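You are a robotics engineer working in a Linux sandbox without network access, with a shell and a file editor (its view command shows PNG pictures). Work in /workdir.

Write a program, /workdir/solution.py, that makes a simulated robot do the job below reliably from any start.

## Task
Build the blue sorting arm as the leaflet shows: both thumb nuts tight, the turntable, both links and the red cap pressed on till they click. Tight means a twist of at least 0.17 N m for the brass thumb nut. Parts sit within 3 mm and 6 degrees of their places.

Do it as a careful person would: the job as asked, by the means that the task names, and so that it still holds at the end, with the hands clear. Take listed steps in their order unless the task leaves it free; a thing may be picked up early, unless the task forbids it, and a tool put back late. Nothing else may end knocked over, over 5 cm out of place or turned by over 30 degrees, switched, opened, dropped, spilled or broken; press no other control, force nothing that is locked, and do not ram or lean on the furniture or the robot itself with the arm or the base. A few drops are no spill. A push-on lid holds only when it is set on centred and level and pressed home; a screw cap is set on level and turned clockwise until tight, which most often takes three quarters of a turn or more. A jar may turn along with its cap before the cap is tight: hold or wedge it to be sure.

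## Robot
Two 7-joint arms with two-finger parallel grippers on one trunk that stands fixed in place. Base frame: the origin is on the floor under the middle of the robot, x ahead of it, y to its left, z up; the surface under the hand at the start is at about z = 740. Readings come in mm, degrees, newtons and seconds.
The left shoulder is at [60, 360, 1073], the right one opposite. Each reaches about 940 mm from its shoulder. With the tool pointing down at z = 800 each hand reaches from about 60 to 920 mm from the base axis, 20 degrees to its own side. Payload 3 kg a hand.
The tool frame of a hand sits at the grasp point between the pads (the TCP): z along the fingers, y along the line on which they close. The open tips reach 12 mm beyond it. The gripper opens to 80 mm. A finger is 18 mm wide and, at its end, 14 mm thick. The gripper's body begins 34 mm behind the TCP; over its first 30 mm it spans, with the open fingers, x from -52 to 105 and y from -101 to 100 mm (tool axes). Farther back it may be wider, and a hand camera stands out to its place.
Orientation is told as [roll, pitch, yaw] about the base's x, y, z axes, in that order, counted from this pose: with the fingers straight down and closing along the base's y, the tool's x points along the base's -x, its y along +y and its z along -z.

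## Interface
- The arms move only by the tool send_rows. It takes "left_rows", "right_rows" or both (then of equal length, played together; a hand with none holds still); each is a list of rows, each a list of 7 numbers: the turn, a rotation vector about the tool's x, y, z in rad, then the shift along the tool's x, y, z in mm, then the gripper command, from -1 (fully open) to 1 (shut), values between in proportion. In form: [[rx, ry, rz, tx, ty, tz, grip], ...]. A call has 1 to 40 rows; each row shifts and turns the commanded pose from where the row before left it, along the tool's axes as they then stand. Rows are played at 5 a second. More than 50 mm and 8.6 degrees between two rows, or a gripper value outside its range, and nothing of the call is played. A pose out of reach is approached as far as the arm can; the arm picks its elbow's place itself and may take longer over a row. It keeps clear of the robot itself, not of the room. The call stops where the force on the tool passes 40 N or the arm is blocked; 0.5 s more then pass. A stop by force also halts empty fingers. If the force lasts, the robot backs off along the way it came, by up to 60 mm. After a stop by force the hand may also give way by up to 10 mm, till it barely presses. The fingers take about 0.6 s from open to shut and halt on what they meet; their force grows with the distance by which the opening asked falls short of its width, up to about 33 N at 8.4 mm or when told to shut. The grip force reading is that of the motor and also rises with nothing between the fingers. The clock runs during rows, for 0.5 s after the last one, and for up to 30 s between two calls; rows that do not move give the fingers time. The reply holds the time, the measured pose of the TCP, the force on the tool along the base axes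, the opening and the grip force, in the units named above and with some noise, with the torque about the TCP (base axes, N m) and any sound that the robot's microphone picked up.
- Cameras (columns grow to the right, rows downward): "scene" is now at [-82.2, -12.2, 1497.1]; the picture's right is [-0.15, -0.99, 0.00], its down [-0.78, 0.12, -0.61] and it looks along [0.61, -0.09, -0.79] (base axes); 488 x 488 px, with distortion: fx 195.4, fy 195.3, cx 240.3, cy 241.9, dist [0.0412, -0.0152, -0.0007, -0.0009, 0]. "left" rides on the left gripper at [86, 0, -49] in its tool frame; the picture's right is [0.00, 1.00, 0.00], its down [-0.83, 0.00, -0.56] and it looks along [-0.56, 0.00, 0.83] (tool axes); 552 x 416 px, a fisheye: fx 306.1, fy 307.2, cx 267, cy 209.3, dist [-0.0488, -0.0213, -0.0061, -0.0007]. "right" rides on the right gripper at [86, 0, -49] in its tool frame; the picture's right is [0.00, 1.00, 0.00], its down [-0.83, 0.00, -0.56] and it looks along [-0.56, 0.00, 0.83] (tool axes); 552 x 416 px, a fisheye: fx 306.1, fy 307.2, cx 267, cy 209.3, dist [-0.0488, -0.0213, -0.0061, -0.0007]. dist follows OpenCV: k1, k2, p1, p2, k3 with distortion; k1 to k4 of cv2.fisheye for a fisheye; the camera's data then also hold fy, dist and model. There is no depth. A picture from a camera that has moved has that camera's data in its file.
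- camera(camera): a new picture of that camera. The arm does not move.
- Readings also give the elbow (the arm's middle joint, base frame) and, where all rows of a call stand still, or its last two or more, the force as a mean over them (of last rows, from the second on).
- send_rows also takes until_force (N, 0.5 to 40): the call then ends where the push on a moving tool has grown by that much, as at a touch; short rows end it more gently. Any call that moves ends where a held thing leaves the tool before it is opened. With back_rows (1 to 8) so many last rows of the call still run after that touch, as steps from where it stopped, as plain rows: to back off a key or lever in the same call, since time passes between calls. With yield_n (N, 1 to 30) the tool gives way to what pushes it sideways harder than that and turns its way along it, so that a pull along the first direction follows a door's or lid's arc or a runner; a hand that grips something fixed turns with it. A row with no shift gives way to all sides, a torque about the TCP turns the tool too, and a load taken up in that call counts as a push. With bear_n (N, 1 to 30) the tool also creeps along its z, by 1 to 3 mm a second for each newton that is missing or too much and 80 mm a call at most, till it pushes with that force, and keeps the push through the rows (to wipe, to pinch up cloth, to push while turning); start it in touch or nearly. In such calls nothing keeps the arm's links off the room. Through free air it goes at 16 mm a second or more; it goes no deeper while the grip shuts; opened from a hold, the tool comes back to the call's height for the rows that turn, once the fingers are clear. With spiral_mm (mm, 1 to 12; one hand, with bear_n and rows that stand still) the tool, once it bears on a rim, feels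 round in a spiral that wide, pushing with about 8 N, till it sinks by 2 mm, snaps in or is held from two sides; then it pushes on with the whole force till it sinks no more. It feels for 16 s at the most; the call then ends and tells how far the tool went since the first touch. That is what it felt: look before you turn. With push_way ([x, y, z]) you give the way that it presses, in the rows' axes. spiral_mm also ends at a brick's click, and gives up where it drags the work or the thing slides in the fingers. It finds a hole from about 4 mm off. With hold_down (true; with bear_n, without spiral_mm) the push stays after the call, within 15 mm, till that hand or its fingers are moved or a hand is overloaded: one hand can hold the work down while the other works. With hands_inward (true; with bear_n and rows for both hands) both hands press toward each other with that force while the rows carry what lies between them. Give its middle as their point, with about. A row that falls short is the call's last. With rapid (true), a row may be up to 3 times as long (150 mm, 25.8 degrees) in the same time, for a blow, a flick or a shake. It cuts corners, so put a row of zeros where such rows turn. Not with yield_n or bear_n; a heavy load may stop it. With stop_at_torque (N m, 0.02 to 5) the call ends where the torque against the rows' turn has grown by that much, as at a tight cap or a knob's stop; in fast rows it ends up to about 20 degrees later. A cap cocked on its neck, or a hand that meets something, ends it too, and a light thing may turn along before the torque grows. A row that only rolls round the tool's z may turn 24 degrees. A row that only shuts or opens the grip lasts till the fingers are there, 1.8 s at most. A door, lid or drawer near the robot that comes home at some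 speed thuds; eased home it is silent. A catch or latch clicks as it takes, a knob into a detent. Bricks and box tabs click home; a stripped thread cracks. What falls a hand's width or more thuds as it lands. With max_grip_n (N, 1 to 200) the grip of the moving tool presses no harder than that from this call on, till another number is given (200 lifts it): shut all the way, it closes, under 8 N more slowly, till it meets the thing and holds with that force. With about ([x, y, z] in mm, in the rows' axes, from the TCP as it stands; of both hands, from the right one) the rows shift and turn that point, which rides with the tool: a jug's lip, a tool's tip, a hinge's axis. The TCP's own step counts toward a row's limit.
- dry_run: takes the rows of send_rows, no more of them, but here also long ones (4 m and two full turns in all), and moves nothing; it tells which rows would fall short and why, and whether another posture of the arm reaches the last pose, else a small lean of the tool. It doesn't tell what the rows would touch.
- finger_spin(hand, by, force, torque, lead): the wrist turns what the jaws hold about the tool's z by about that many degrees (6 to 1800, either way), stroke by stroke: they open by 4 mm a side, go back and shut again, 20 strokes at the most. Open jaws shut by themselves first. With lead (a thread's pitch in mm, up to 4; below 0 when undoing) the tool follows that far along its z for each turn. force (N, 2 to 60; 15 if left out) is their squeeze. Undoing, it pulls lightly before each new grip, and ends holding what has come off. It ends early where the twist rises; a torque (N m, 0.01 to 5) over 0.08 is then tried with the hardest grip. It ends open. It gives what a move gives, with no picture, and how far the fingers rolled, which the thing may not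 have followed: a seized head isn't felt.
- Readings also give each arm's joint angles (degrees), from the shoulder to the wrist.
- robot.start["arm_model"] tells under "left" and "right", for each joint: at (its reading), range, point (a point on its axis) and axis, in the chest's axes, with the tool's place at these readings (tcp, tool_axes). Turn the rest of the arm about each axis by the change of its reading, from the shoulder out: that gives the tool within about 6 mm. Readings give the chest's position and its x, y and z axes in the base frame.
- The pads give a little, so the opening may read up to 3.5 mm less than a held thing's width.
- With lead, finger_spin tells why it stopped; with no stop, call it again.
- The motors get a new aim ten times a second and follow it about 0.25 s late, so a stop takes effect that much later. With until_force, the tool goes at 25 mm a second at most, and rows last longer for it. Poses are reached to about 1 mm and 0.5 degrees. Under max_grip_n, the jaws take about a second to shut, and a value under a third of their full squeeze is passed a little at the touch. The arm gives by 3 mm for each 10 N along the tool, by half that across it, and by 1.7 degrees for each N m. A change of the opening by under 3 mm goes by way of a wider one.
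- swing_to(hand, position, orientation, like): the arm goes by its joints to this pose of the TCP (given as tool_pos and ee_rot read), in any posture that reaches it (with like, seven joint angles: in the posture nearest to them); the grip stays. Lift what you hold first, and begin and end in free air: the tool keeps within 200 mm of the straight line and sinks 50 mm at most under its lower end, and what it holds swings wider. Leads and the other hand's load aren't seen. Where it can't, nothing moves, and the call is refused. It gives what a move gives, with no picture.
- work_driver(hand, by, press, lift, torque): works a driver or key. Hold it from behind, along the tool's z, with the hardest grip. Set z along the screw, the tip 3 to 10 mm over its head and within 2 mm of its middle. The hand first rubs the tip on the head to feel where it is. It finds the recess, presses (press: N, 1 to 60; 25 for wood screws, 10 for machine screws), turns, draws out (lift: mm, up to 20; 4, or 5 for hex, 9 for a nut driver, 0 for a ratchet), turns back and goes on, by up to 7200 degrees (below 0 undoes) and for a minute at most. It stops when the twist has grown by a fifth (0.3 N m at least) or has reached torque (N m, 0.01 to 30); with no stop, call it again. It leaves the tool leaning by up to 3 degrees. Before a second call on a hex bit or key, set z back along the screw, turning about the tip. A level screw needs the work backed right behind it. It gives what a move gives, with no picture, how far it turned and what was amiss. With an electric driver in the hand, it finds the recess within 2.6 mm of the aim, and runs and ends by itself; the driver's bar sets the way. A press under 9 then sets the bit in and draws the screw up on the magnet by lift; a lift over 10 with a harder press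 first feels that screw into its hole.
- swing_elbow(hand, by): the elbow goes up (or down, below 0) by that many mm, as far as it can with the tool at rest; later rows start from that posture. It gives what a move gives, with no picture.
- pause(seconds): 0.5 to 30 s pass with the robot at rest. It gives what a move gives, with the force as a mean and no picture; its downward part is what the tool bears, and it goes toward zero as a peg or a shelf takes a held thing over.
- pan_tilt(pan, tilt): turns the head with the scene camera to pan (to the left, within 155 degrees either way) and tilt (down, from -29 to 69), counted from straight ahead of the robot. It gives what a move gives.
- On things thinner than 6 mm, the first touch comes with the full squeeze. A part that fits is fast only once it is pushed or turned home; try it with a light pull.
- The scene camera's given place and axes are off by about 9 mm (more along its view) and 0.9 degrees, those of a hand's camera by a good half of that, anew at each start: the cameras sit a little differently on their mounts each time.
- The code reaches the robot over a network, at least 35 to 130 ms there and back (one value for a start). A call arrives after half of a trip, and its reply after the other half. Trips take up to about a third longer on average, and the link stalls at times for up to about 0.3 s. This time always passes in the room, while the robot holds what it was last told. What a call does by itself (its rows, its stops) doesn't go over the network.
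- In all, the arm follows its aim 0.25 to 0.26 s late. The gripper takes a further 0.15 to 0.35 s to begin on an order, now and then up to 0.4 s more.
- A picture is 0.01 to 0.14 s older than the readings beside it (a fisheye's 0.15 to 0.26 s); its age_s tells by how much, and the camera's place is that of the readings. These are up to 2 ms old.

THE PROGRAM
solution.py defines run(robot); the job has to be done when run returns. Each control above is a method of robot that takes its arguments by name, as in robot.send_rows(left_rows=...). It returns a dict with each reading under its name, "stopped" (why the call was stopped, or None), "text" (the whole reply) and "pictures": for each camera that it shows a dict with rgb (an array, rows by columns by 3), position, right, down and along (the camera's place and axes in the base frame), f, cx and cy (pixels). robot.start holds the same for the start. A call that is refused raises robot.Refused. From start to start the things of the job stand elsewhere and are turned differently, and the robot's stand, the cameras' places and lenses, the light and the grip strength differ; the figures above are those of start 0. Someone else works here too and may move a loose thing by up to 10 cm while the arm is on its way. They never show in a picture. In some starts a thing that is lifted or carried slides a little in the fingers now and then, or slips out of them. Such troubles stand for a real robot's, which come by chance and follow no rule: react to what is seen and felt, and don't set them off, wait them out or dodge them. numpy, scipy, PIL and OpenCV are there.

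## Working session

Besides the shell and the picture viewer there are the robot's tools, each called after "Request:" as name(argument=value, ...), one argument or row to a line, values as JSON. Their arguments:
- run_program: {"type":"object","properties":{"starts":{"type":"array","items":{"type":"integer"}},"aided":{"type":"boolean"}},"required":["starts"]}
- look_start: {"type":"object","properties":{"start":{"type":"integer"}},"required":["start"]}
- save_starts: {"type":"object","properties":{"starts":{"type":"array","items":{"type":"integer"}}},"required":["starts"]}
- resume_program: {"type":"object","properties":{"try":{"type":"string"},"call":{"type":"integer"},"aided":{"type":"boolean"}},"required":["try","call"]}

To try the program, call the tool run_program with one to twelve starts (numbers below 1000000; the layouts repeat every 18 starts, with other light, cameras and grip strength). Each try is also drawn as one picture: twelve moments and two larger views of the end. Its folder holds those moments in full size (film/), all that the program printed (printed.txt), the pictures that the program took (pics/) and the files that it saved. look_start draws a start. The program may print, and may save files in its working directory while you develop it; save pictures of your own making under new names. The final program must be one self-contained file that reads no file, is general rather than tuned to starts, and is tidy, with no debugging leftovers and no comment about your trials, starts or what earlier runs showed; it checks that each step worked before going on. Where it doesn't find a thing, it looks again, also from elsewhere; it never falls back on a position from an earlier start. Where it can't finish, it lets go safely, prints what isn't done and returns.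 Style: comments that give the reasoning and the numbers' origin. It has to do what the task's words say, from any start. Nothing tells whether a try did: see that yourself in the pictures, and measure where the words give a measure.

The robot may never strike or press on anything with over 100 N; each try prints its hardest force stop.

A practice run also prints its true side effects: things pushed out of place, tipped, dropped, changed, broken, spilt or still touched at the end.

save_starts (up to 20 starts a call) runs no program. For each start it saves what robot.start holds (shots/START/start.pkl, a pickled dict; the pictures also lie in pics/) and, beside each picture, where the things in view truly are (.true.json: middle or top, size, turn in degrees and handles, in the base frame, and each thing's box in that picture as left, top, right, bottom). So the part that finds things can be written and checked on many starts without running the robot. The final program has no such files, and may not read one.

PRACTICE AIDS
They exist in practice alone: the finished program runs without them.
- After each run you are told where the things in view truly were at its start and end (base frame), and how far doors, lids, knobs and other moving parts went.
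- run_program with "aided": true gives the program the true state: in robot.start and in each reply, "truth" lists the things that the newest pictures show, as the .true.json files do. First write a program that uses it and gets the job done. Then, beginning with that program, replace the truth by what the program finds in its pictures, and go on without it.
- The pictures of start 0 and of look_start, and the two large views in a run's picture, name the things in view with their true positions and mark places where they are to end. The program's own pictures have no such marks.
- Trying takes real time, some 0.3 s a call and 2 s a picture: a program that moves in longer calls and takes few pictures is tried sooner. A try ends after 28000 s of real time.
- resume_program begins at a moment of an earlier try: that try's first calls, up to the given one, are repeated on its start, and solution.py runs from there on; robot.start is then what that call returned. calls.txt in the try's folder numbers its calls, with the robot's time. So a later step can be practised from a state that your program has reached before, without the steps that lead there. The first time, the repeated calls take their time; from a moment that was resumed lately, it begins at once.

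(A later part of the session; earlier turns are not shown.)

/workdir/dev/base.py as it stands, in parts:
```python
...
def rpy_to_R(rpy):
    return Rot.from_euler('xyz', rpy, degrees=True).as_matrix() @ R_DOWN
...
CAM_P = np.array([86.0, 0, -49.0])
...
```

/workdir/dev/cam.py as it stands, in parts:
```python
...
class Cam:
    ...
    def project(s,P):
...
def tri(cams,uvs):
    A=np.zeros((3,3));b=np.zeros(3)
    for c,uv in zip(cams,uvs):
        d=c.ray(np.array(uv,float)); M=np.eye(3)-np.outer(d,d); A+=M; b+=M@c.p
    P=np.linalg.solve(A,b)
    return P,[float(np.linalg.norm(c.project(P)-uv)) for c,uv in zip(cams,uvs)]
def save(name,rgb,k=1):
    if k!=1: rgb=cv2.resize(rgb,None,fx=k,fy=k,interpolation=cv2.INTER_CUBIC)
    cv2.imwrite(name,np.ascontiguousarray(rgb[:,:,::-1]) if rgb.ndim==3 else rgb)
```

```bash
cd /workdir/dev; cat > geo.py <<'E'
import math
import numpy as np
import cv2
from scipy.spatial.transform import Rotation as Rot

X, Y, Z = np.eye(3)

def unit(v):
    v = np.asarray(v, float)
    return v / np.linalg.norm(v, axis=-1, keepdims=True)

def frame(R=None, p=(0, 0, 0)):
    T = np.eye(4)
    if R is not None:
        T[:3, :3] = R
    T[:3, 3] = p
    return T

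def turn(axis, deg):
    return Rot.from_rotvec(unit(axis) * math.radians(deg)).as_matrix()

def spin(axis, deg):
    return frame(turn(axis, deg))

def shift(x, y=None, z=None):
    return frame(None, x if y is None else (x, y, z))

def inv(T):
    return frame(T[:3, :3].T, -T[:3, :3].T @ T[:3, 3])

def apply(T, P):
    return np.asarray(P) @ T[:3, :3].T + T[:3, 3]

def twist(v):
    return frame(Rot.from_rotvec(v[3:]).as_matrix(), v[:3])

def untwist(T):
    return np.r_[T[:3, 3], Rot.from_matrix(T[:3, :3]).as_rotvec()]

AXES = {'z': np.eye(3), 'x': np.array([Y, Z, X]).T, 'y': np.array([X, Z, Y]).T}

class Solid:
    def __init__(s, low, high, colour, holes=(), round_=False, paint=False, bare=False):
        s.low, s.high, s.colour, s.holes, s.round, s.paint, s.bare = low, high, colour, holes, round_, paint, bare
        mid = (low.mean(0) + high.mean(0)) / 2
        nxt = np.roll(low, -1, 0)
        n = np.vstack([np.cross(nxt - low, high - low), np.tile(np.cross(low[1] - low[0], low[2] - low[1]), (2, 1))])
        on = np.vstack([low, low[:1], high[:1]])
        n = unit(n) * np.sign(((on - mid) * n).sum(1))[:, None]
        s.planes = np.c_[n, (n * on).sum(1)]

    def edges(s, step):
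        if s.round:
            out = []
            for ring in (s.low, s.high):
                c = ring.mean(0); u = ring[0] - c; v = ring[len(ring) // 4] - c
                k = max(8, int(2 * math.pi * np.linalg.norm(u) / step + .37))
                a = (np.arange(k)[:, None] + .5) * 2 * math.pi / k
                out.append(np.c_[c + u * np.cos(a) + v * np.sin(a), unit(v * np.cos(a) - u * np.sin(a))])
            return np.vstack(out)
        out = []
        for A, B in ((s.low, np.roll(s.low, -1, 0)), (s.high, np.roll(s.high, -1, 0)), (s.low, s.high)):
            for a, b in zip(A, B):
                L = np.linalg.norm(b - a); k = int(L / step + .37) or int(L > 2.2)
                if k:
                    out.append(np.c_[a + (b - a) * (np.arange(k)[:, None] + .5) / k, np.tile((b - a) / L, (k, 1))])
        return np.vstack(out) if out else np.zeros((0, 6))

def prism(outline, a, b, axis='z', colour=None, top=None, at=None, **kw):
    def lift(poly, h):
        P = np.c_[np.asarray(poly, float), np.full(len(poly), float(h))] @ AXES[axis].T
        return P if at is None else apply(at, P)
    return Solid(lift(outline, a), lift(outline if top is None else top, b), colour, **kw)

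def rect(w, d, x=0, y=0):
    return [(x - w / 2, y - d / 2), (x + w / 2, y - d / 2), (x + w / 2, y + d / 2), (x - w / 2, y + d / 2)]

def box(xs, ys, zs, colour=None, **kw):
    (x0, x1), (y0, y1), (z0, z1) = (sorted(v) if np.ndim(v) else (-v / 2, v / 2) for v in (xs, ys, zs))
    return prism([(x0, y0), (x1, y0), (x1, y1), (x0, y1)], z0, z1, 'z', colour, **kw)

def cyl(d, a, b, axis='z', colour=None, c=(0, 0), d2=None, **kw):
    n = 24 if d > 11 else 12
    ang = np.arange(n) * 2 * math.pi / n
    ring = np.c_[np.cos(ang), np.sin(ang)] / 2
    return prism(ring * d + c, a, b, axis, colour, top=ring * (d2 or d) + c, round_=True, **kw)

class Shape:
    def __init__(s, solids, step=3.0, keep=None):
        s.solids = solids
        bodies = [b for b in solids if not b.paint]
        s.bodies = bodies
        holes = [(i, h) for i, b in enumerate(bodies) for h in b.holes]
        every = bodies + [h for _, h in holes]
        s.owner = [i for i, _ in holes]
        s.planes = np.vstack([b.planes for b in every])
        s.first = np.cumsum([0] + [len(b.planes) for b in every])[:-1]
        s.sign = np.concatenate([np.full(len(b.planes), 1.0 if i < len(bodies) else -1.0) for i, b in enumerate(every)])
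        drawn = [b for b in solids + [h for _, h in holes] if not b.bare]
        parts = [b.edges(step) for b in drawn] or [np.zeros((0, 6))]
        E = np.vstack(parts)
        if keep is None:
            paint = np.concatenate([np.full(len(e), b.paint) for e, b in zip(parts, drawn)] or [np.zeros(0, bool)])
            u = unit(np.cross(E[:, 3:], unit([.31, .53, .79]))); v = np.cross(E[:, 3:], u)
            a = np.arange(24) * math.pi / 12 + .1
            ring = E[:, None, :3] + .45 * (u[:, None] * np.cos(a)[:, None] + v[:, None] * np.sin(a)[:, None])
            count = s.inside(ring.reshape(-1, 3)).reshape(-1, 24).sum(1)
            keep = paint | ((count > 0) & (count < 24) & (abs(count - 12) > 1))
        s.keep = keep
        s.E = E[keep]
        side = []
        for b in drawn:
            if b.round and b.colour is not None:
                c0, c1 = b.low.mean(0), b.high.mean(0); k = max(1, int(np.linalg.norm(c1 - c0) / step + .37))
                t = (np.arange(k)[:, None] + .5) / k
                r = np.linalg.norm(b.low[0] - c0) * (1 - t) + np.linalg.norm(b.high[0] - c1) * t
                side.append(np.c_[c0 + (c1 - c0) * t, np.tile(unit(c1 - c0), (k, 1)), r])
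        s.side = np.vstack(side) if side else np.zeros((0, 7))
        s.corners = np.vstack([np.vstack([b.low, b.high]) for b in bodies])
        s.lo, s.hi = s.corners.min(0), s.corners.max(0)
        s.mid = (s.lo + s.hi) / 2
        s.radius = np.linalg.norm(s.corners - s.mid, axis=1).max()

    def inside(s, P):
        if not len(P):
            return np.zeros(0, bool)
        d = np.maximum.reduceat(P @ s.planes[:, :3].T - s.planes[:, 3], s.first, 1) < 1e-6
        n = len(s.bodies)
        for j, i in enumerate(s.owner):
            d[:, i] &= ~d[:, n + j]
        return d[:, :n].any(1)

    def blocks(s, P, eye, slack=.2):
        D = eye - P
        gap = s.planes[:, 3] - slack * s.sign - P @ s.planes[:, :3].T
        rate = D @ s.planes[:, :3].T + 1e-9
        t = gap / rate
        enter = np.maximum(np.maximum.reduceat(np.where(rate < 0, t, -1e9), s.first, 1), 0)
        leave = np.minimum(np.minimum.reduceat(np.where(rate > 0, t, 1e9), s.first, 1), 1)
        hit = enter < leave
        n = len(s.bodies)
        for j, i in enumerate(s.owner):
            hit[:, i] &= ~((enter[:, n + j] <= enter[:, i]) & (leave[:, n + j] >= leave[:, i]))
        return hit[:, :n].any(1)

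    def outline(s, eye):
        if not len(s.side):
            return s.E
        c, a, r = s.side[:, :3], s.side[:, 3:6], s.side[:, 6:]
        w = eye - c; w = w - a * (w * a).sum(1, keepdims=True)
        L = np.linalg.norm(w, axis=1, keepdims=True) + 1e-9; w = w / L
        k = np.minimum(r / L, 1); q = np.cross(a, w) * np.sqrt(1 - k * k)
        return np.vstack([s.E, np.c_[c + r * (w * k + q), a], np.c_[c + r * (w * k - q), a]])
E
cat > off.py <<'E'
"""offline measuring: shape parameters + poses + mount by edge fitting"""
import glob,json,re,ast
from geo import *
from cam import Cam,save,tri
CAM_R = np.array([[0, 1, 0], [-0.827, 0, -0.562], [-0.562, 0, 0.827]]).T
def load(f):
    c=Cam.load(f); c.hand='left' if 'left' in f.split('/')[-1] else 'right'; c.name=f.split('/')[-1][:3]
    c.T0=frame(c.R,c.p); c.f0=(c.f,c.fy,c.cx,c.cy,c.k.copy())
    c.img=cv2.GaussianBlur(c.rgb.astype(np.float32),(0,0),.6)
    return c
def mount(c,m):
    T=c.T0@twist(np.r_[m[:3],np.radians(m[3:6])]); c.R=T[:3,:3]; c.p=T[:3,3]
    if len(m)>6:
        c.f=c.f0[0]+m[6]; c.fy=c.f0[1]+m[6]; c.k=c.f0[4]+[m[7]/100,0,0,0]
def pose6(v): return frame(Rot.from_euler('xyz',v[3:],degrees=True).as_matrix(),v[:3])
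def match(c,sh,T,reach,others=(),thr=2.0):
    eye=apply(inv(T),c.p); E=sh.outline(eye); vis=~sh.blocks(E[:,:3],eye)
    P=apply(T,E[:,:3])
    for s2,T2 in others:
        vis&=~s2.blocks(apply(inv(T2),P),apply(inv(T2),c.p))
    uv=c.project(P); t=c.project(P+E[:,3:]@T[:3,:3].T*.5)-uv; L=np.linalg.norm(t,axis=1)
    vis&=(uv[:,0]>25)&(uv[:,0]<527)&(uv[:,1]>6)&(uv[:,1]<410)&(L>.15)&~((uv[:,1]>285)&(abs(uv[:,0]-267)>95))&(np.hypot(uv[:,0]-267,uv[:,1]-209)<280)
    idx=np.flatnonzero(vis)
    if not len(idx): return idx,np.zeros((0,2)),np.zeros((0,2)),np.zeros(0),uv[vis]
    uv=uv[idx]; t=t[idx]/L[idx,None]; n=np.c_[-t[:,1],t[:,0]]
    o=np.arange(-reach-1,reach+1.01,.5)
    prof=0
    for a in (-1.2,0,1.2):
        q=(uv[:,None]+n[:,None]*o[:,None]+t[:,None]*a).astype(np.float32)
        prof=prof+cv2.remap(c.img,q[...,0],q[...,1],cv2.INTER_CUBIC)/3
    g=np.linalg.norm(prof[:,2:]-prof[:,:-2],axis=2); o=o[1:-1]
    pk=(g[:,1:-1]>=g[:,2:])&(g[:,1:-1]>g[:,:-2])&(g[:,1:-1]>thr)
    sc=np.where(pk,np.sqrt(g[:,1:-1])*np.exp(-.5*(o[1:-1]/(reach*.6))**2),0)
    j=sc.argmax(1); r=np.arange(len(j)); ok=sc[r,j]>0
    a,b,d=g[r,j],g[r,j+1],g[r,j+2]
    off=o[j+1]+.25*(a-d)/np.minimum(a-2*b+d,-1e-6)
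    w=np.minimum(b/12,1)
    return idx[ok],(uv+n*off[:,None])[ok],n[ok],w[ok],uv
def solve(objs,cams,M,free,reaches=(8,5,3,3,2,2),verbose=True,per=None):
    """objs: name->dict(build,par,pose,views); M: hand->mount list; free: list of (obj,param) | (obj,i) | (hand,i) | ('cam',name,i)"""
    per=per if per is not None else {}
    def get(k):
        if k[0]=='cam': return per.setdefault(k[1],[0.]*6)[k[2]]
        return M[k[0]][k[1]] if k[0] in M else (objs[k[0]]['pose'] if isinstance(k[1],int) else objs[k[0]]['par'])[k[1]]
    def put(k,v):
        if k[0]=='cam': per[k[1]][k[2]]=v; return
        (M[k[0]] if k[0] in M else objs[k[0]]['pose'] if isinstance(k[1],int) else objs[k[0]]['par'])[k[1]]=v
    def setc():
        for c in cams.values():
            mount(c,M[c.hand])
            if c.name in per: c.p=c.p+per[c.name][:3]; c.R=Rot.from_rotvec(np.radians(per[c.name][3:])).as_matrix()@c.R
    for reach in reaches:
        setc(); S={n:Shape(o['build'](**o['par']),2.0) for n,o in objs.items()}
        obs=[]
        for n,o in objs.items():
            oth=[(S[k],pose6(objs[k]['pose'])) for k in objs if k!=n]
            for v in o['views']:
                obs.append((n,v)+match(cams[v],S[n],pose6(o['pose']),reach,oth)[:4])
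        def res(S):
            setc(); out=[]
            for n,v,idx,q,nn,w in obs:
                T=pose6(objs[n]['pose']); c=cams[v]
                E=S[n].outline(apply(inv(T),c.p))[idx,:3]
                out.append(((c.project(apply(T,E))-q)*nn).sum(1))
            return np.concatenate(out)
        w0=np.concatenate([o[5] for o in obs]); r=res(S); J=[]
        for k in free:
            v=get(k); put(k,v+1e-4); S2=S
            if isinstance(k[1],str) and k[0]!='cam':
                S2=dict(S)
                for n,o in objs.items():
                    if o['par'] is objs[k[0]]['par']: S2[n]=Shape(o['build'](**o['par']),2.0,S[n].keep)
            J.append((res(S2)-r)/1e-4); put(k,v)
        if not free: break
        J=np.array(J).T; d=np.zeros(len(free))
        for it in range(6):
            e=r+J@d; sg=max(.35,reach/6)
            w=w0/(1+(e/sg)**2)**2
            H=J.T@(J*w[:,None])+np.eye(len(free))*.05
            d=-np.linalg.solve(H,J.T@(w*r))
        for k,x in zip(free,d): put(k,get(k)+x)
    setc()
    if verbose and free:
        e=r+J@d; sd=np.sqrt(np.diag(np.linalg.inv(H)))*.5
        print('n',len(e),'median |e|',np.median(abs(e)).round(3),'inl',(abs(e)<.5).mean().round(3))
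        print(' '.join(f"{'.'.join(map(str,k[1:])) if isinstance(k[1],str) else k[0]+str(k[1])}={get(k):.2f}"+(f'(+-{s:.2f})' if s>.15 else '') for k,s in zip(free,sd) if k[0]!='cam'))
    return per
def draw(objs,cams,name,views,out,k=4,half=None,cols=3,dots=True):
    S={n:Shape(o['build'](**o['par']),1.0) for n,o in objs.items()}; ims=[]
    for v in views:
        c=cams[v]; T=pose6(objs[name]['pose']); ctr=c.project(apply(T,S[name].mid))
        h=half or 60
        A=np.array([[k,0,k*(h-ctr[0])],[0,k,k*(h-ctr[1])]])
        im=cv2.warpAffine(c.rgb,A,(int(2*h*k),int(2*h*k)),flags=cv2.INTER_CUBIC)
        im=(255*(im/255.)**.7).astype(np.uint8)
        if dots:
          for n,o in objs.items():
            oth=[(S[j],pose6(objs[j]['pose'])) for j in objs if j!=n]
            uv=match(c,S[n],pose6(o['pose']),2,oth)[4]
            for p in uv@A[:,:2].T+A[:,2]: cv2.circle(im,(int(round(p[0])),int(round(p[1]))),1,(255,255,0) if n==name else (0,255,0),-1)
        cv2.putText(im,v,(3,14),0,.5,(255,0,0),1); ims.append(im)
    while len(ims)%cols: ims.append(ims[0]*0)
    save(out,np.vstack([np.hstack(ims[i:i+cols]) for i in range(0,len(ims),cols)]))
def run_cams(run):
    return {c.name:c for c in map(load,[f for f in sorted(glob.glob(f'../runs/{run}*/pics/*.png')) if 'scene' not in f and '/000_' not in f])}
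E
cat > m1.py <<'E'
from off import *
C=run_cams('005'); N=list(C)
def px(i,x,y): return (100+(x%510)/1.5-.17,30+(y%525)/1.5-.17)
def t(*a): P,e=tri([C[N[i]] for i,_,_ in a],[px(*q) for q in a]); print(P.round(1),np.round(e,1))
print('corners')
t((0,105,82),(1,591,46),(3,470,743),(4,894,882),(5,1437,887)) 
t((0,351,78),(1,898,41),(2,1478,248),(3,329,902),(4,686,910),(5,1437,887))
t((0,356,397),(1,862,342),(2,1216,366),(3,71,795),(4,590,658),(5,1133,891))
t((0,102,396),(1,638,342),(2,1067,200),(3,175,562),(4,883,602),(5,1115,642))
print('cup'); t((0,222,64),(1,737,99),(2,1445,206),(3,394,886),(4,790,946),(5,1455,795))
print('stud'); t((0,346,303),(1,859,323),(2,1279,378),(3,156,872),(4,634,804))
t((1,633,323),(2,1143,218),(3,272,689),(4,881,765))
print('socket'); t((0,198,271),(1,718,261),(3,247,737),(4,783,764))
t((0,251,364),(1,767,328),(3,142,738),(4,712,683))
E
python3 m1.py
```

```text
corners
[ 523.5 -138.9  820.5] [ 18.   74.5  61.8  39.4 124.2]
[489.5 -18.9 749. ] [7.  5.1 2.8 2.8 4.7 2.2]
[681.8 -18.9 751.7] [5.5 3.3 2.  3.7 6.5 3.5]
[ 682.5 -169.8  752.3] [6.4 4.3 1.9 5.6 7.6 4.2]
cup
[510.1 -94.8 807.5] [8.6 6.5 3.2 5.  5.1 3.9]
stud
[621.2 -37.6 802.2] [7.3 4.4 2.9 4.9 6.4]
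[ 622.4 -150.4  802.1] [6.5 4.8 4.3 6.4]
socket
[ 607.  -108.6  764.1] [7.1 5.3 6.8 8.5]
[656.3 -81.3 763. ] [4.8 5.1 3.6 8.5]
```

```bash
cd /workdir/dev; cat > m1.py <<'E'
from off import *
import pickle
C=run_cams('005'); N=list(C)
def base(x0,x1,w,t,sx,sl,sw,sh,il,iw,py,pd,ph,td,th,cx,cd,ci,c0,c1,c2,rd):
    return [box((x0,x1),w,(0,t),'white'),
      box((sx-sl/2,sx+sl/2),sw,(t,sh),'white',holes=[box((sx-il/2,sx+il/2),iw,(t-1,sh+1))]),
      cyl(pd,t,ph,'z','white',(0,py)),cyl(pd,t,ph,'z','white',(0,-py)),cyl(td,ph,th,'z','steel',(0,py)),cyl(td,ph,th,'z','steel',(0,-py)),
      cyl(rd,t,c0,'z','white',(cx,0)),cyl(cd,c0,c1,'z','white',(cx,0),holes=[cyl(ci,c2,c1+1,'z',None,(cx,0))])]
par=dict(x0=-130,x1=60,w=150,t=5,sx=10,sl=48,sw=27,sh=16,il=42,iw=21,py=56,pd=13,ph=42,td=6,th=55,cx=-110,cd=28,ci=22,c0=51,c1=60,c2=54,rd=10)
O={'base':dict(build=base,par=par,pose=[620,-95,749,0,0,0],views=N[:10])}
M={'left':[0.]*8,'right':[0.]*8}
F=[('base',i) for i in (0,1,2,5)]+[('right',i) for i in range(6)]
solve(O,C,M,F,(14,12,10,8,6))
solve(O,C,M,F+[('base',k) for k in par if k not in('t','c2')],(6,5,4,3,3,2,2))
draw(O,C,'base',N[:6],'../v/a.png',2,130)
pickle.dump((par,O['base']['pose'],M),open('m1.pkl','wb'))
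E
time python3 m1.py
```

```text
n 8153 median |e| 0.46 inl 0.518
base0=619.77 base1=-93.14 base2=751.31 base5=-0.03 right0=3.34 right1=1.86 right2=-0.75 right3=-0.34 right4=0.33 right5=0.46
n 8661 median |e| 0.264 inl 0.71
base0=620.29 base1=-93.20 base2=750.74 base5=0.06 right0=3.06 right1=2.05 right2=-4.61(+-0.42) right3=-0.30 right4=0.40 right5=0.40 x0=-132.51(+-0.23) x1=60.94 w=152.54(+-0.27) sx=10.14 sl=49.77 sw=29.26 sh=19.20 il=45.02(+-0.33) iw=22.62(+-0.22) py=57.31 pd=14.10 ph=43.01 td=5.96 th=55.93(+-0.17) cx=-112.26(+-0.21) cd=26.99 ci=27.02 c0=53.99 c1=61.46(+-2.24) rd=12.15
real	0m4.497s
user	0m6.500s
sys	0m0.600s
```

View /workdir/v/a.png

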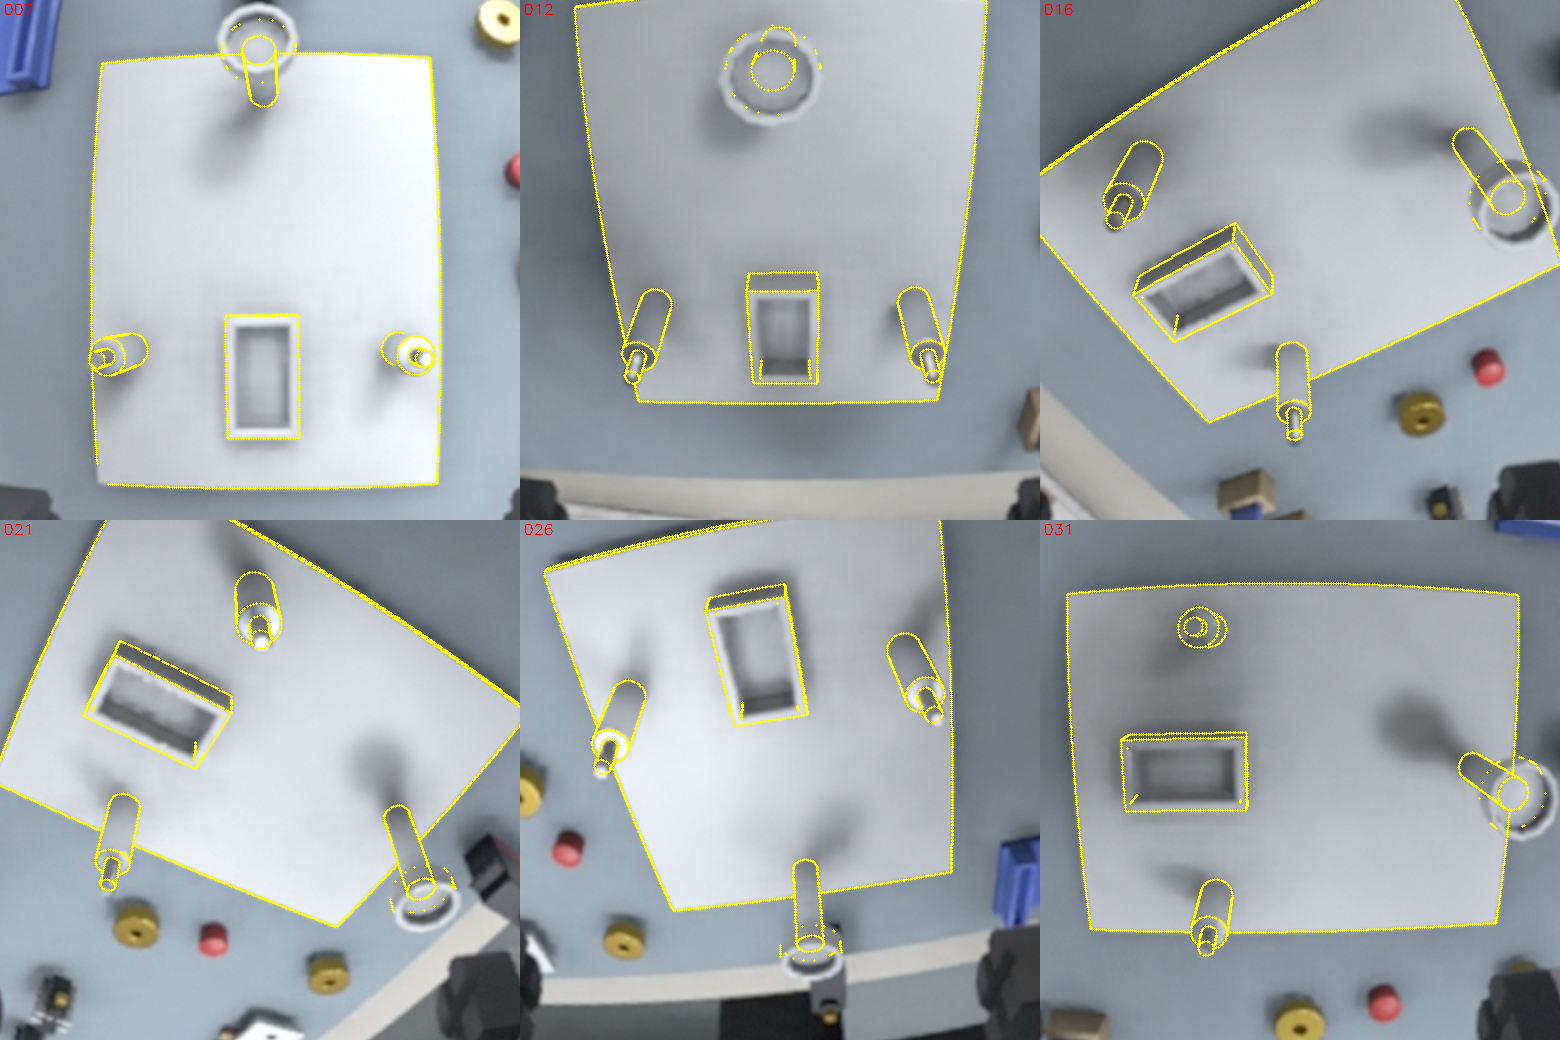

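```bash
cd /workdir/dev; cat > m2.py <<'E'
from off import *
import pickle
from base import rpy_to_R,CAM_P
C=run_cams('005'); N=list(C)
def base(x0,x1,w,t,sx,sl,sw,sh,il,iw,py,pd,ph,td,th,cx,cd,ci,c0,c1,c2,rd):
    return [box((x0,x1),w,(0,t),'white'),
      box((sx-sl/2,sx+sl/2),sw,(t,sh),'white',holes=[box((sx-il/2,sx+il/2),iw,(t,sh))]),
      cyl(pd,t,ph,'z','white',(0,py)),cyl(pd,t,ph,'z','white',(0,-py)),cyl(td,ph,th,'z','steel',(0,py)),cyl(td,ph,th,'z','steel',(0,-py)),
      cyl(rd,t,c0,'z','white',(cx,0)),cyl(cd,c0,c1,'z','white',(cx,0),holes=[cyl(ci,c2,c1,'z',None,(cx,0))])]
par,pose,M=pickle.load(open('m1.pkl','rb')); par.update(cd=29,ci=23,c0=53,c1=63,c2=56)
def turntable(l,w,t,sy,so,sl,h,il,iw,q):
    return [box(l,w,(0,t),'blue',holes=[box(q,q,(0,t))])]+[box((k*sy-so/2,k*sy+so/2),sl,(t,h),'blue',holes=[box((k*sy-iw/2,k*sy+iw/2),il,(t,h))]) for k in(1,-1)]
def bridge(l,w,t,sy,il,iw,hl,hw,h):
    return [box(l,w,(0,t),'blue',holes=[box((k*sy-iw/2,k*sy+iw/2),il,(0,t)) for k in(1,-1)]),box(hl,hw,(t,h),'blue')]
def servo(w,l,h,e0,e1,el,sy,bd,bh,q,top,r0,r1,rl):
    return [box(w,l,(0,h),'black'),box(w,el,(e0,e1),'black'),cyl(bd,h,bh,'z','black',(0,sy)),box(q,(sy-q/2,sy+q/2),(bh,top),'brass'),box(w+.6,rl,(r0,r1),'red',paint=True)]
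def magnet(d,h,rd,top): return [cyl(d,0,h,'z','steel'),cyl(rd,h,top,'z','steel')]
def head(w,h,d): return [box(w,w,(0,h),'orange',holes=[cyl(d,0,h)])]
O={'base':dict(build=base,par=par,pose=pose,views=N[:10]+[N[i] for i in(11,13,16,17,25,31)]),
 'turntable':dict(build=turntable,par=dict(l=84,w=56,t=6,sy=33,so=12.5,sl=56,h=20,il=50,iw=6.5,q=7),pose=[470,-240,749,0,0,-90],views=N[15:20]+N[25:27]+[N[22]]),
 'bridge':dict(build=bridge,par=dict(l=79,w=48,t=5,sy=33,il=37,iw=6,hl=30,hw=10,h=17),pose=[431,-347,749,0,0,-101],views=N[20:25]),
 'servo':dict(build=servo,par=dict(w=20,l=40,h=37,e0=27,e1=29.5,el=54,sy=-10,bd=12,bh=40,q=6,top=47.5,r0=2,r1=11,rl=36),pose=[436,-96,749,0,0,-95],views=N[10:15]),
 'magnet':dict(build=magnet,par=dict(d=20,h=15,rd=5,top=63),pose=[399,-251,740,0,0,0],views=N[25:27]+[N[17],N[22],N[24]]),
 'head':dict(build=head,par=dict(w=26,h=30,d=6),pose=[535,-386,749,0,0,70],views=N[27:32]+[N[21]])}
M['right'][2]=-2
for k,o in O.items(): print(k); solve({k:o},C,M,[(k,i) for i in ((0,1,5) if k!='magnet' else (0,1))],(10,8,6,4))
F=[('right',i) for i in range(6)]+[(k,i) for k in O for i in ((0,1,2,5) if k=='base' else (0,1,5) if k!='magnet' else (0,1))]
solve(O,C,M,F,(6,4,3))
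F+=[(k,p) for k,o in O.items() for p in o['par'] if (k,p)!=('base','t')]
solve(O,C,M,F,(5,4,3,3,2,2))
pickle.dump(({k:(o['par'],o['pose'],o['views']) for k,o in O.items()},M),open('m2.pkl','wb'))
L=[l for l in open('../runs/005_start1/printed.txt')]
D={}
for l,n in zip(L,N):
    m=re.findall(r'\[[^\]]*\]',l); p=np.array(ast.literal_eval(m[2])); R=rpy_to_R(ast.literal_eval(m[3]))
    D[n]=frame(R@CAM_R,p+R@CAM_P)
import copy
def clone(): return copy.deepcopy(O),copy.deepcopy(M)
o,m=clone(); per=solve(o,C,m,[('cam',n,i) for n in N[:10] for i in range(3)],(2,2))
for n in N[:10]: print(n,np.round(per[n][:3],2),(D[n][:3,3]-C[n].T0[:3,3]).round(2))
print('free lens'); o,m=clone(); solve(o,C,m,F+[('right',6),('right',7)],(2,2))
print('with tool readings')
for n in N: C[n].T0=D[n]
o,m=clone(); solve(o,C,m,F,(5,4,3,2,2))
E
time python3 m2.py
```

```text
base
n 13623 median |e| 0.89 inl 0.295
base0=620.31 base1=-93.26 base5=-0.02
turntable
n 4137 median |e| 0.812 inl 0.337
turntable0=470.13 turntable1=-238.43 turntable5=-90.20
bridge
n 1818 median |e| 0.559 inl 0.463
bridge0=431.01 bridge1=-345.33 bridge5=-100.85
servo
n 1079 median |e| 0.617 inl 0.428
servo0=436.03 servo1=-94.42 servo5=-95.13
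magnet
n 480 median |e| 0.611 inl 0.444
magnet0=398.68 magnet1=-249.13
head
n 668 median |e| 0.724 inl 0.395
head0=534.40 head1=-384.57 head5=70.96
n 21431 median |e| 0.519 inl 0.489
right0=3.09 right1=2.75 right2=-4.39 right3=-0.13 right4=0.38 right5=0.52 base0=620.26 base1=-93.28 base2=750.63 base5=-0.05 turntable0=470.81 turntable1=-238.24 turntable5=-90.14 bridge0=430.95 bridge1=-345.05 bridge5=-100.69 servo0=435.76 servo1=-94.41 servo5=-95.15 magnet0=398.68 magnet1=-249.28 head0=532.43 head1=-385.23 head5=69.64(+-0.19)
n 20946 median |e| 0.297 inl 0.688
right0=2.83 right1=1.90 right2=0.68 right3=-0.29 right4=0.43 right5=0.37 base0=619.84 base1=-93.12 base2=751.12 base5=0.09 turntable0=470.10 turntable1=-238.19 turntable5=-89.90 bridge0=431.15 bridge1=-345.23 bridge5=-100.82 servo0=436.07 servo1=-94.44 servo5=-94.92 magnet0=398.93 magnet1=-249.12 head0=535.16 head1=-384.28 head5=70.34 x0=-129.64 x1=59.58 w=149.22 sx=9.92 sl=48.66 sw=28.60 sh=18.75 il=40.82 iw=21.50 py=56.02 pd=13.79 ph=41.49 td=5.88 th=54.81 cx=-110.03 cd=26.77 ci=21.15 c0=53.03 c1=63.08 c2=56.65 rd=11.79 l=83.44 w=55.60 t=5.63 sy=32.00 so=12.49 sl=55.42 h=19.50 il=48.59 iw=5.68 q=6.44 l=78.80 w=47.79 t=4.46 sy=31.97 il=36.96 iw=6.05 hl=29.62 hw=9.70 h=16.28 w=19.42 l=39.21 h=35.23 e0=26.79 e1=26.84 el=54.35 sy=-10.12 bd=10.67 bh=40.39 q=5.62 top=46.25 r0=0.78 r1=11.42(+-0.15) rl=34.33(+-0.19) d=20.07 h=14.53(+-0.21) rd=5.00 top=60.77(+-0.17) w=25.65 h=29.25 d=6.17
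n 20779 median |e| 0.278 inl 0.698

007 [ 0.09 -0.07 -0.06] [ 0.05 -1.17  0.04]
012 [0.02 0.05 0.04] [ 0.36 -0.81  0.25]
016 [-0.1  -0.02 -0.33] [-0.05 -1.24  0.05]
021 [-0.08  0.15 -0.14] [ 0.03 -1.14  0.35]
026 [-0.15  0.15  0.09] [-0.   -1.11  0.1 ]
031 [-0.12 -0.16  0.06] [ 0.09 -1.12  0.47]
036 [ 0.16 -0.07  0.3 ] [ 0.32 -1.29  0.41]
041 [-0.03  0.12  0.16] [ 0.11 -0.83  0.1 ]
045 [ 0.14 -0.09  0.44] [ 0.26 -1.19  0.55]
050 [-0.03  0.13  0.02] [-0.01 -1.04  0.07]
free lens
n 20900 median |e| 0.295 inl 0.691
right0=2.87 right1=1.88 right2=0.14 right3=-0.30 right4=0.42 right5=0.36 base0=619.84 base1=-93.12 base2=751.11 base5=0.10 turntable0=470.09 turntable1=-238.17 turntable5=-89.89 bridge0=431.14 bridge1=-345.23 bridge5=-100.82 servo0=436.06 servo1=-94.43 servo5=-94.93 magnet0=398.87 magnet1=-249.16 head0=535.19 head1=-384.24 head5=70.47 x0=-129.62 x1=59.57 w=149.23 sx=9.92 sl=48.69 sw=28.62 sh=18.76 il=40.82 iw=21.50 py=56.04 pd=13.78 ph=41.44 td=5.94 th=54.83 cx=-110.00 cd=26.89 ci=21.04 c0=53.21 c1=63.22 c2=56.77 rd=11.80 l=83.55 w=55.64 t=5.65 sy=32.05 so=12.50 sl=55.53 h=19.52 il=48.91 iw=5.65 q=6.46 l=78.97 w=47.88 t=4.42 sy=32.05 il=37.02 iw=6.04 hl=29.72 hw=9.72 h=16.28 w=19.44 l=39.26 h=35.21 e0=26.73 e1=26.78 el=54.48 sy=-10.15 bd=10.71 bh=40.39 q=5.61 top=46.25 r0=0.72(+-0.15) r1=11.35(+-0.15) rl=34.41(+-0.20) d=20.08 h=14.41(+-0.23) rd=4.97 top=60.70(+-0.20) w=25.68 h=29.22 d=6.14 right6=0.53 right7=0.21
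with tool readings
n 20514 median |e| 0.285 inl 0.689
right0=2.60 right1=1.83 right2=0.54 right3=-0.32 right4=0.45 right5=0.49 base0=620.09 base1=-94.74 base2=751.15 base5=-0.02 turntable0=470.05 turntable1=-239.78 turntable5=-89.99 bridge0=431.17 bridge1=-345.97 bridge5=-100.91 servo0=435.77 servo1=-95.67 servo5=-94.88 magnet0=399.09 magnet1=-250.92 head0=535.12 head1=-385.91 head5=70.29 x0=-129.92 x1=59.54 w=149.49 sx=9.80 sl=48.67 sw=28.65 sh=18.94 il=40.91 iw=21.34 py=56.08 pd=13.79 ph=41.64 td=5.93 th=54.96 cx=-110.15 cd=27.11 ci=20.95 c0=53.35 c1=63.61 c2=56.95 rd=11.78 l=83.68 w=55.58 t=5.90 sy=31.96 so=12.44 sl=55.56 h=19.56 il=49.41 iw=5.78 q=6.55 l=76.94 w=47.82 t=4.86 sy=32.88 il=37.10 iw=5.99 hl=31.66 hw=9.80 h=16.75 w=19.55 l=39.15 h=35.78 e0=28.00(+-0.19) e1=27.59 el=53.46 sy=-9.89 bd=10.94 bh=40.80 q=5.80 top=46.90 r0=1.70(+-0.15) r1=12.39(+-0.16) rl=34.28(+-0.18) d=19.97 h=16.66(+-0.18) rd=5.03 top=61.56(+-0.17) w=25.57 h=29.68 d=6.15
real	0m17.967s
user	0m24.132s
sys	0m0.917s
```

```bash
cd /workdir/dev; cat >> off.py <<'E'
def use_readings(C,run):
    from base import rpy_to_R,CAM_P
    L=[l for l in open(glob.glob(f'../runs/{run}*/printed.txt')[0]) if l.startswith('[')]
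    for l,n in zip(L,C):
        m=re.findall(r'\[[^\]]*\]',l); p=np.array(ast.literal_eval(m[2])); R=rpy_to_R(ast.literal_eval(m[3]))
        u,_,vt=np.linalg.svd(CAM_R); C[n].T0=frame(R@u@vt,p+R@CAM_P)
E
cat > m3.py <<'E'
from off import *
import pickle
C=run_cams('005'); N=list(C); use_readings(C,'005')
def plate(l,w,t,d,py,e): return [box(l,w,(0,t),'white',holes=[cyl(d,0,t),cyl(e,0,t,c=(py,0)),cyl(e,0,t,c=(-py,0))])]
def nut(d,h,e): return [cyl(d,0,h,'z','brass',holes=[cyl(e,0,h)])]
def cap(d,h): return [cyl(d,0,h,'z','red')]
def small(w,h,y0,y1,rw,rt,a,b,sz,bd,by,q,tip,r0,r1):
    return [box(w,(y0,y1),(0,h),'black'),box(rw,(a,a+rt),(r0,r1),'white'),box(rw,(b,b+rt),(r0,r1),'white'),cyl(bd,y1,by,'y','black',(0,sz)),box(q,(by,tip),(sz-q/2,sz+q/2),'brass')]
def side(t,w,h,u,z0,tw,top):
    return [box(w,t,(0,z0),'blue')]+[s for k in(1,-1) for s in(box((k*u/2,k*w/2),t,(z0,h),'blue'),box((k*u/2,k*tw/2),t,(h,top),'blue'))]
def link(t,w,z0,u,top,u2):
    return [box(w,t,(0,z0),'blue')]+[prism([(k*u/2,z0),(k*w/2,z0),(k*w/2,top),(k*u2/2,top)],-t/2,t/2,'y','blue') for k in(1,-1)]
def rack(l,w,h,il,iw): return [box(l,w,(0,h),'wood',holes=[box(il,iw,(0,h))])]
def fore(x0,x1,w,t,d,ry,rt,rh,ax,az,ex,sx,sz,rd,rl,bx,bl,bh):
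    ang=math.degrees(math.atan2(az-sz,ax-sx)); L=math.hypot(az-sz,ax-sx); A=shift(sx,0,sz)@spin(Y,-ang)
    return [box((x0,x1),w,(0,t),'blue',holes=[cyl(d,0,t)]),cyl(rd,-rl/2,rl/2,'y','steel',(ax,az)),box((bx-bl/2,bx+bl/2),2*ry-rt,bh,'blue',at=A)]+[box((0,L+ex),(k*ry-rt/2,k*ry+rt/2),rh,'blue',at=A) for k in(1,-1)]
def frack(x,w,l,h,y,pw,ph,pl,g,z): 
    return [box((x-l/2,x+l/2),w,(0,h),'wood')]+[box((110-pl/2,110+pl/2),(k*y-pw/2,k*y+pw/2),(0,ph),'wood',holes=[box((110-g/2,110+g/2),(k*y-pw/2,k*y+pw/2),(z,ph))]) for k in(1,-1)]
def prack(x,w,l,h): return [box((k*x-w/2,k*x+w/2),l,(0,h),'wood') for k in(1,-1)]
ps=dict(w=12,h=29,y0=-16,y1=12,rw=23,rt=2,a=-5,b=3,sz=15,bd=10,by=15,q=5,tip=21,r0=0,r1=29)
pp=dict(t=5,w=48,h=48,u=14,z0=16,tw=36,top=58); pl=dict(t=6,w=18,z0=72,u=6,top=84,u2=11)
pr=dict(l=57,w=15,h=12,il=50,iw=7); pr2=dict(l=27,w=15,h=16,il=19,iw=7); pn=dict(d=25,h=12,e=7)
O={'plate':dict(build=plate,par=dict(l=136,w=36,t=5,d=14,py=56,e=7),pose=[465,140,757,0,0,-90],views=N[34:37]),
 'prack':dict(build=prack,par=dict(x=35,w=8,l=50,h=8),pose=[465,140,749,0,0,-90],views=N[34:37]),
 'nut1':dict(build=nut,par=pn,pose=[469,16,749,0,0,0],views=N[36:39]),
 'nut2':dict(build=nut,par=pn,pose=[583,30,749,0,0,0],views=N[38:41]+[N[43]]),
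 'cap':dict(build=cap,par=dict(d=16,h=14),pose=[542,21,749,0,0,0],views=N[38:41]+[N[36],N[43]]),
 's1':dict(build=small,par=ps,pose=[600,195,749,0,0,0],views=N[41:47]),
 's2':dict(build=small,par=ps,pose=[600,120,749,0,0,180],views=N[41:47]),
 'p1':dict(build=side,par=pp,pose=[680,205,749,0,0,0],views=N[46:51]),
 'p2':dict(build=side,par=pp,pose=[680,150,749,0,0,0],views=N[46:51]),
 'r1':dict(build=rack,par=pr,pose=[680,205,749,0,0,0],views=N[46:51]),
 'r2':dict(build=rack,par=pr,pose=[680,150,749,0,0,0],views=N[46:51]),
 'l1':dict(build=link,par=pl,pose=[695,90,749,0,0,0],views=N[51:56]),
 'l2':dict(build=link,par=pl,pose=[695,40,749,0,0,0],views=N[51:56]),
 'r3':dict(build=rack,par=pr2,pose=[695,90,749,0,0,0],views=N[51:56]),
 'r4':dict(build=rack,par=pr2,pose=[695,40,749,0,0,0],views=N[51:56])}
M={'left':[0.]*8,'right':[2.6,1.83,.3,-.32,.45,.49,0,0]}
F=[('left',i) for i in range(6)]
solve({k:O[k] for k in('plate','nut1','cap','p1','p2','l1','l2')},C,M,F,(16,14,12,10,8,6,4,3))
seen=set()
for k,o in O.items():
    if id(o['par']) not in seen: seen.add(id(o['par'])); F+=[(k,p) for p in o['par']]
F+=[(k,i) for k in('plate','nut1','nut2','cap','p1','p2','l1','l2') for i in(0,1)]
solve(O,C,M,F,(6,5,4,3,3,2,2))
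draw(O,C,'s1',N[41:46]+[N[48]],'../v/a.png',6,40)
O2={'fore':dict(build=fore,par=dict(x0=-15,x1=15,w=28,t=4,d=7,ry=12,rt=4,rh=10,ax=110,az=50,ex=6,sx=13,sz=5,rd=5,rl=124,bx=55,bl=10,bh=8),pose=[600,-330,757,0,0,0],views=N[28:34]),
 'frack':dict(build=frack,par=dict(x=0,w=36,l=24,h=8,y=40,pw=8,ph=62,pl=22,g=6,z=55),pose=[600,-330,749,0,0,0],views=N[28:34])}
solve(O2,C,M,[(k,p) for k,o in O2.items() for p in o['par']]+[('fore',0),('fore',1)],(8,6,5,4,3,3,2,2))
draw(O2,C,'fore',N[29:34],'../v/b.png',2,125)
draw(O,C,'p1',[N[47],N[48],N[50]],'../v/c.png',4,62);draw(O,C,'l1',[N[52],N[53],N[55]],'../v/d.png',3.1,80)
save('../v/c.png',np.vstack([cv2.imread('../v/c.png')[:,:,::-1],cv2.imread('../v/d.png')[:,:,::-1]]))
E
time python3 m3.py
```

```text
n 4879 median |e| 0.48 inl 0.517
left0=-3.83 left1=2.29 left2=-1.28 left3=0.09 left4=0.27 left5=0.29Traceback (most recent call last):
  File "/workdir/dev/m3.py", line 45, in <module>
    solve(O,C,M,F,(6,5,4,3,3,2,2))
    ~~~~~^^^^^^^^^^^^^^^^^^^^^^^^^
  File "/workdir/dev/off.py", line 72, in solve
    if o['par'] is objs[k[0]]['par']: S2[n]=Shape(o['build'](**o['par']),2.0,S[n].keep)
                                            ~~~~~^^^^^^^^^^^^^^^^^^^^^^^^^^^^^^^^^^^^^^
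  File "/workdir/dev/geo.py", line 110, in __init__
    s.E = E[keep]
          ~^^^^^^
IndexError: boolean index did not match indexed array along axis 0; size of axis is 440 but size of corresponding boolean axis is 436

real	0m7.783s
user	0m8.358s
sys	0m0.469s
```

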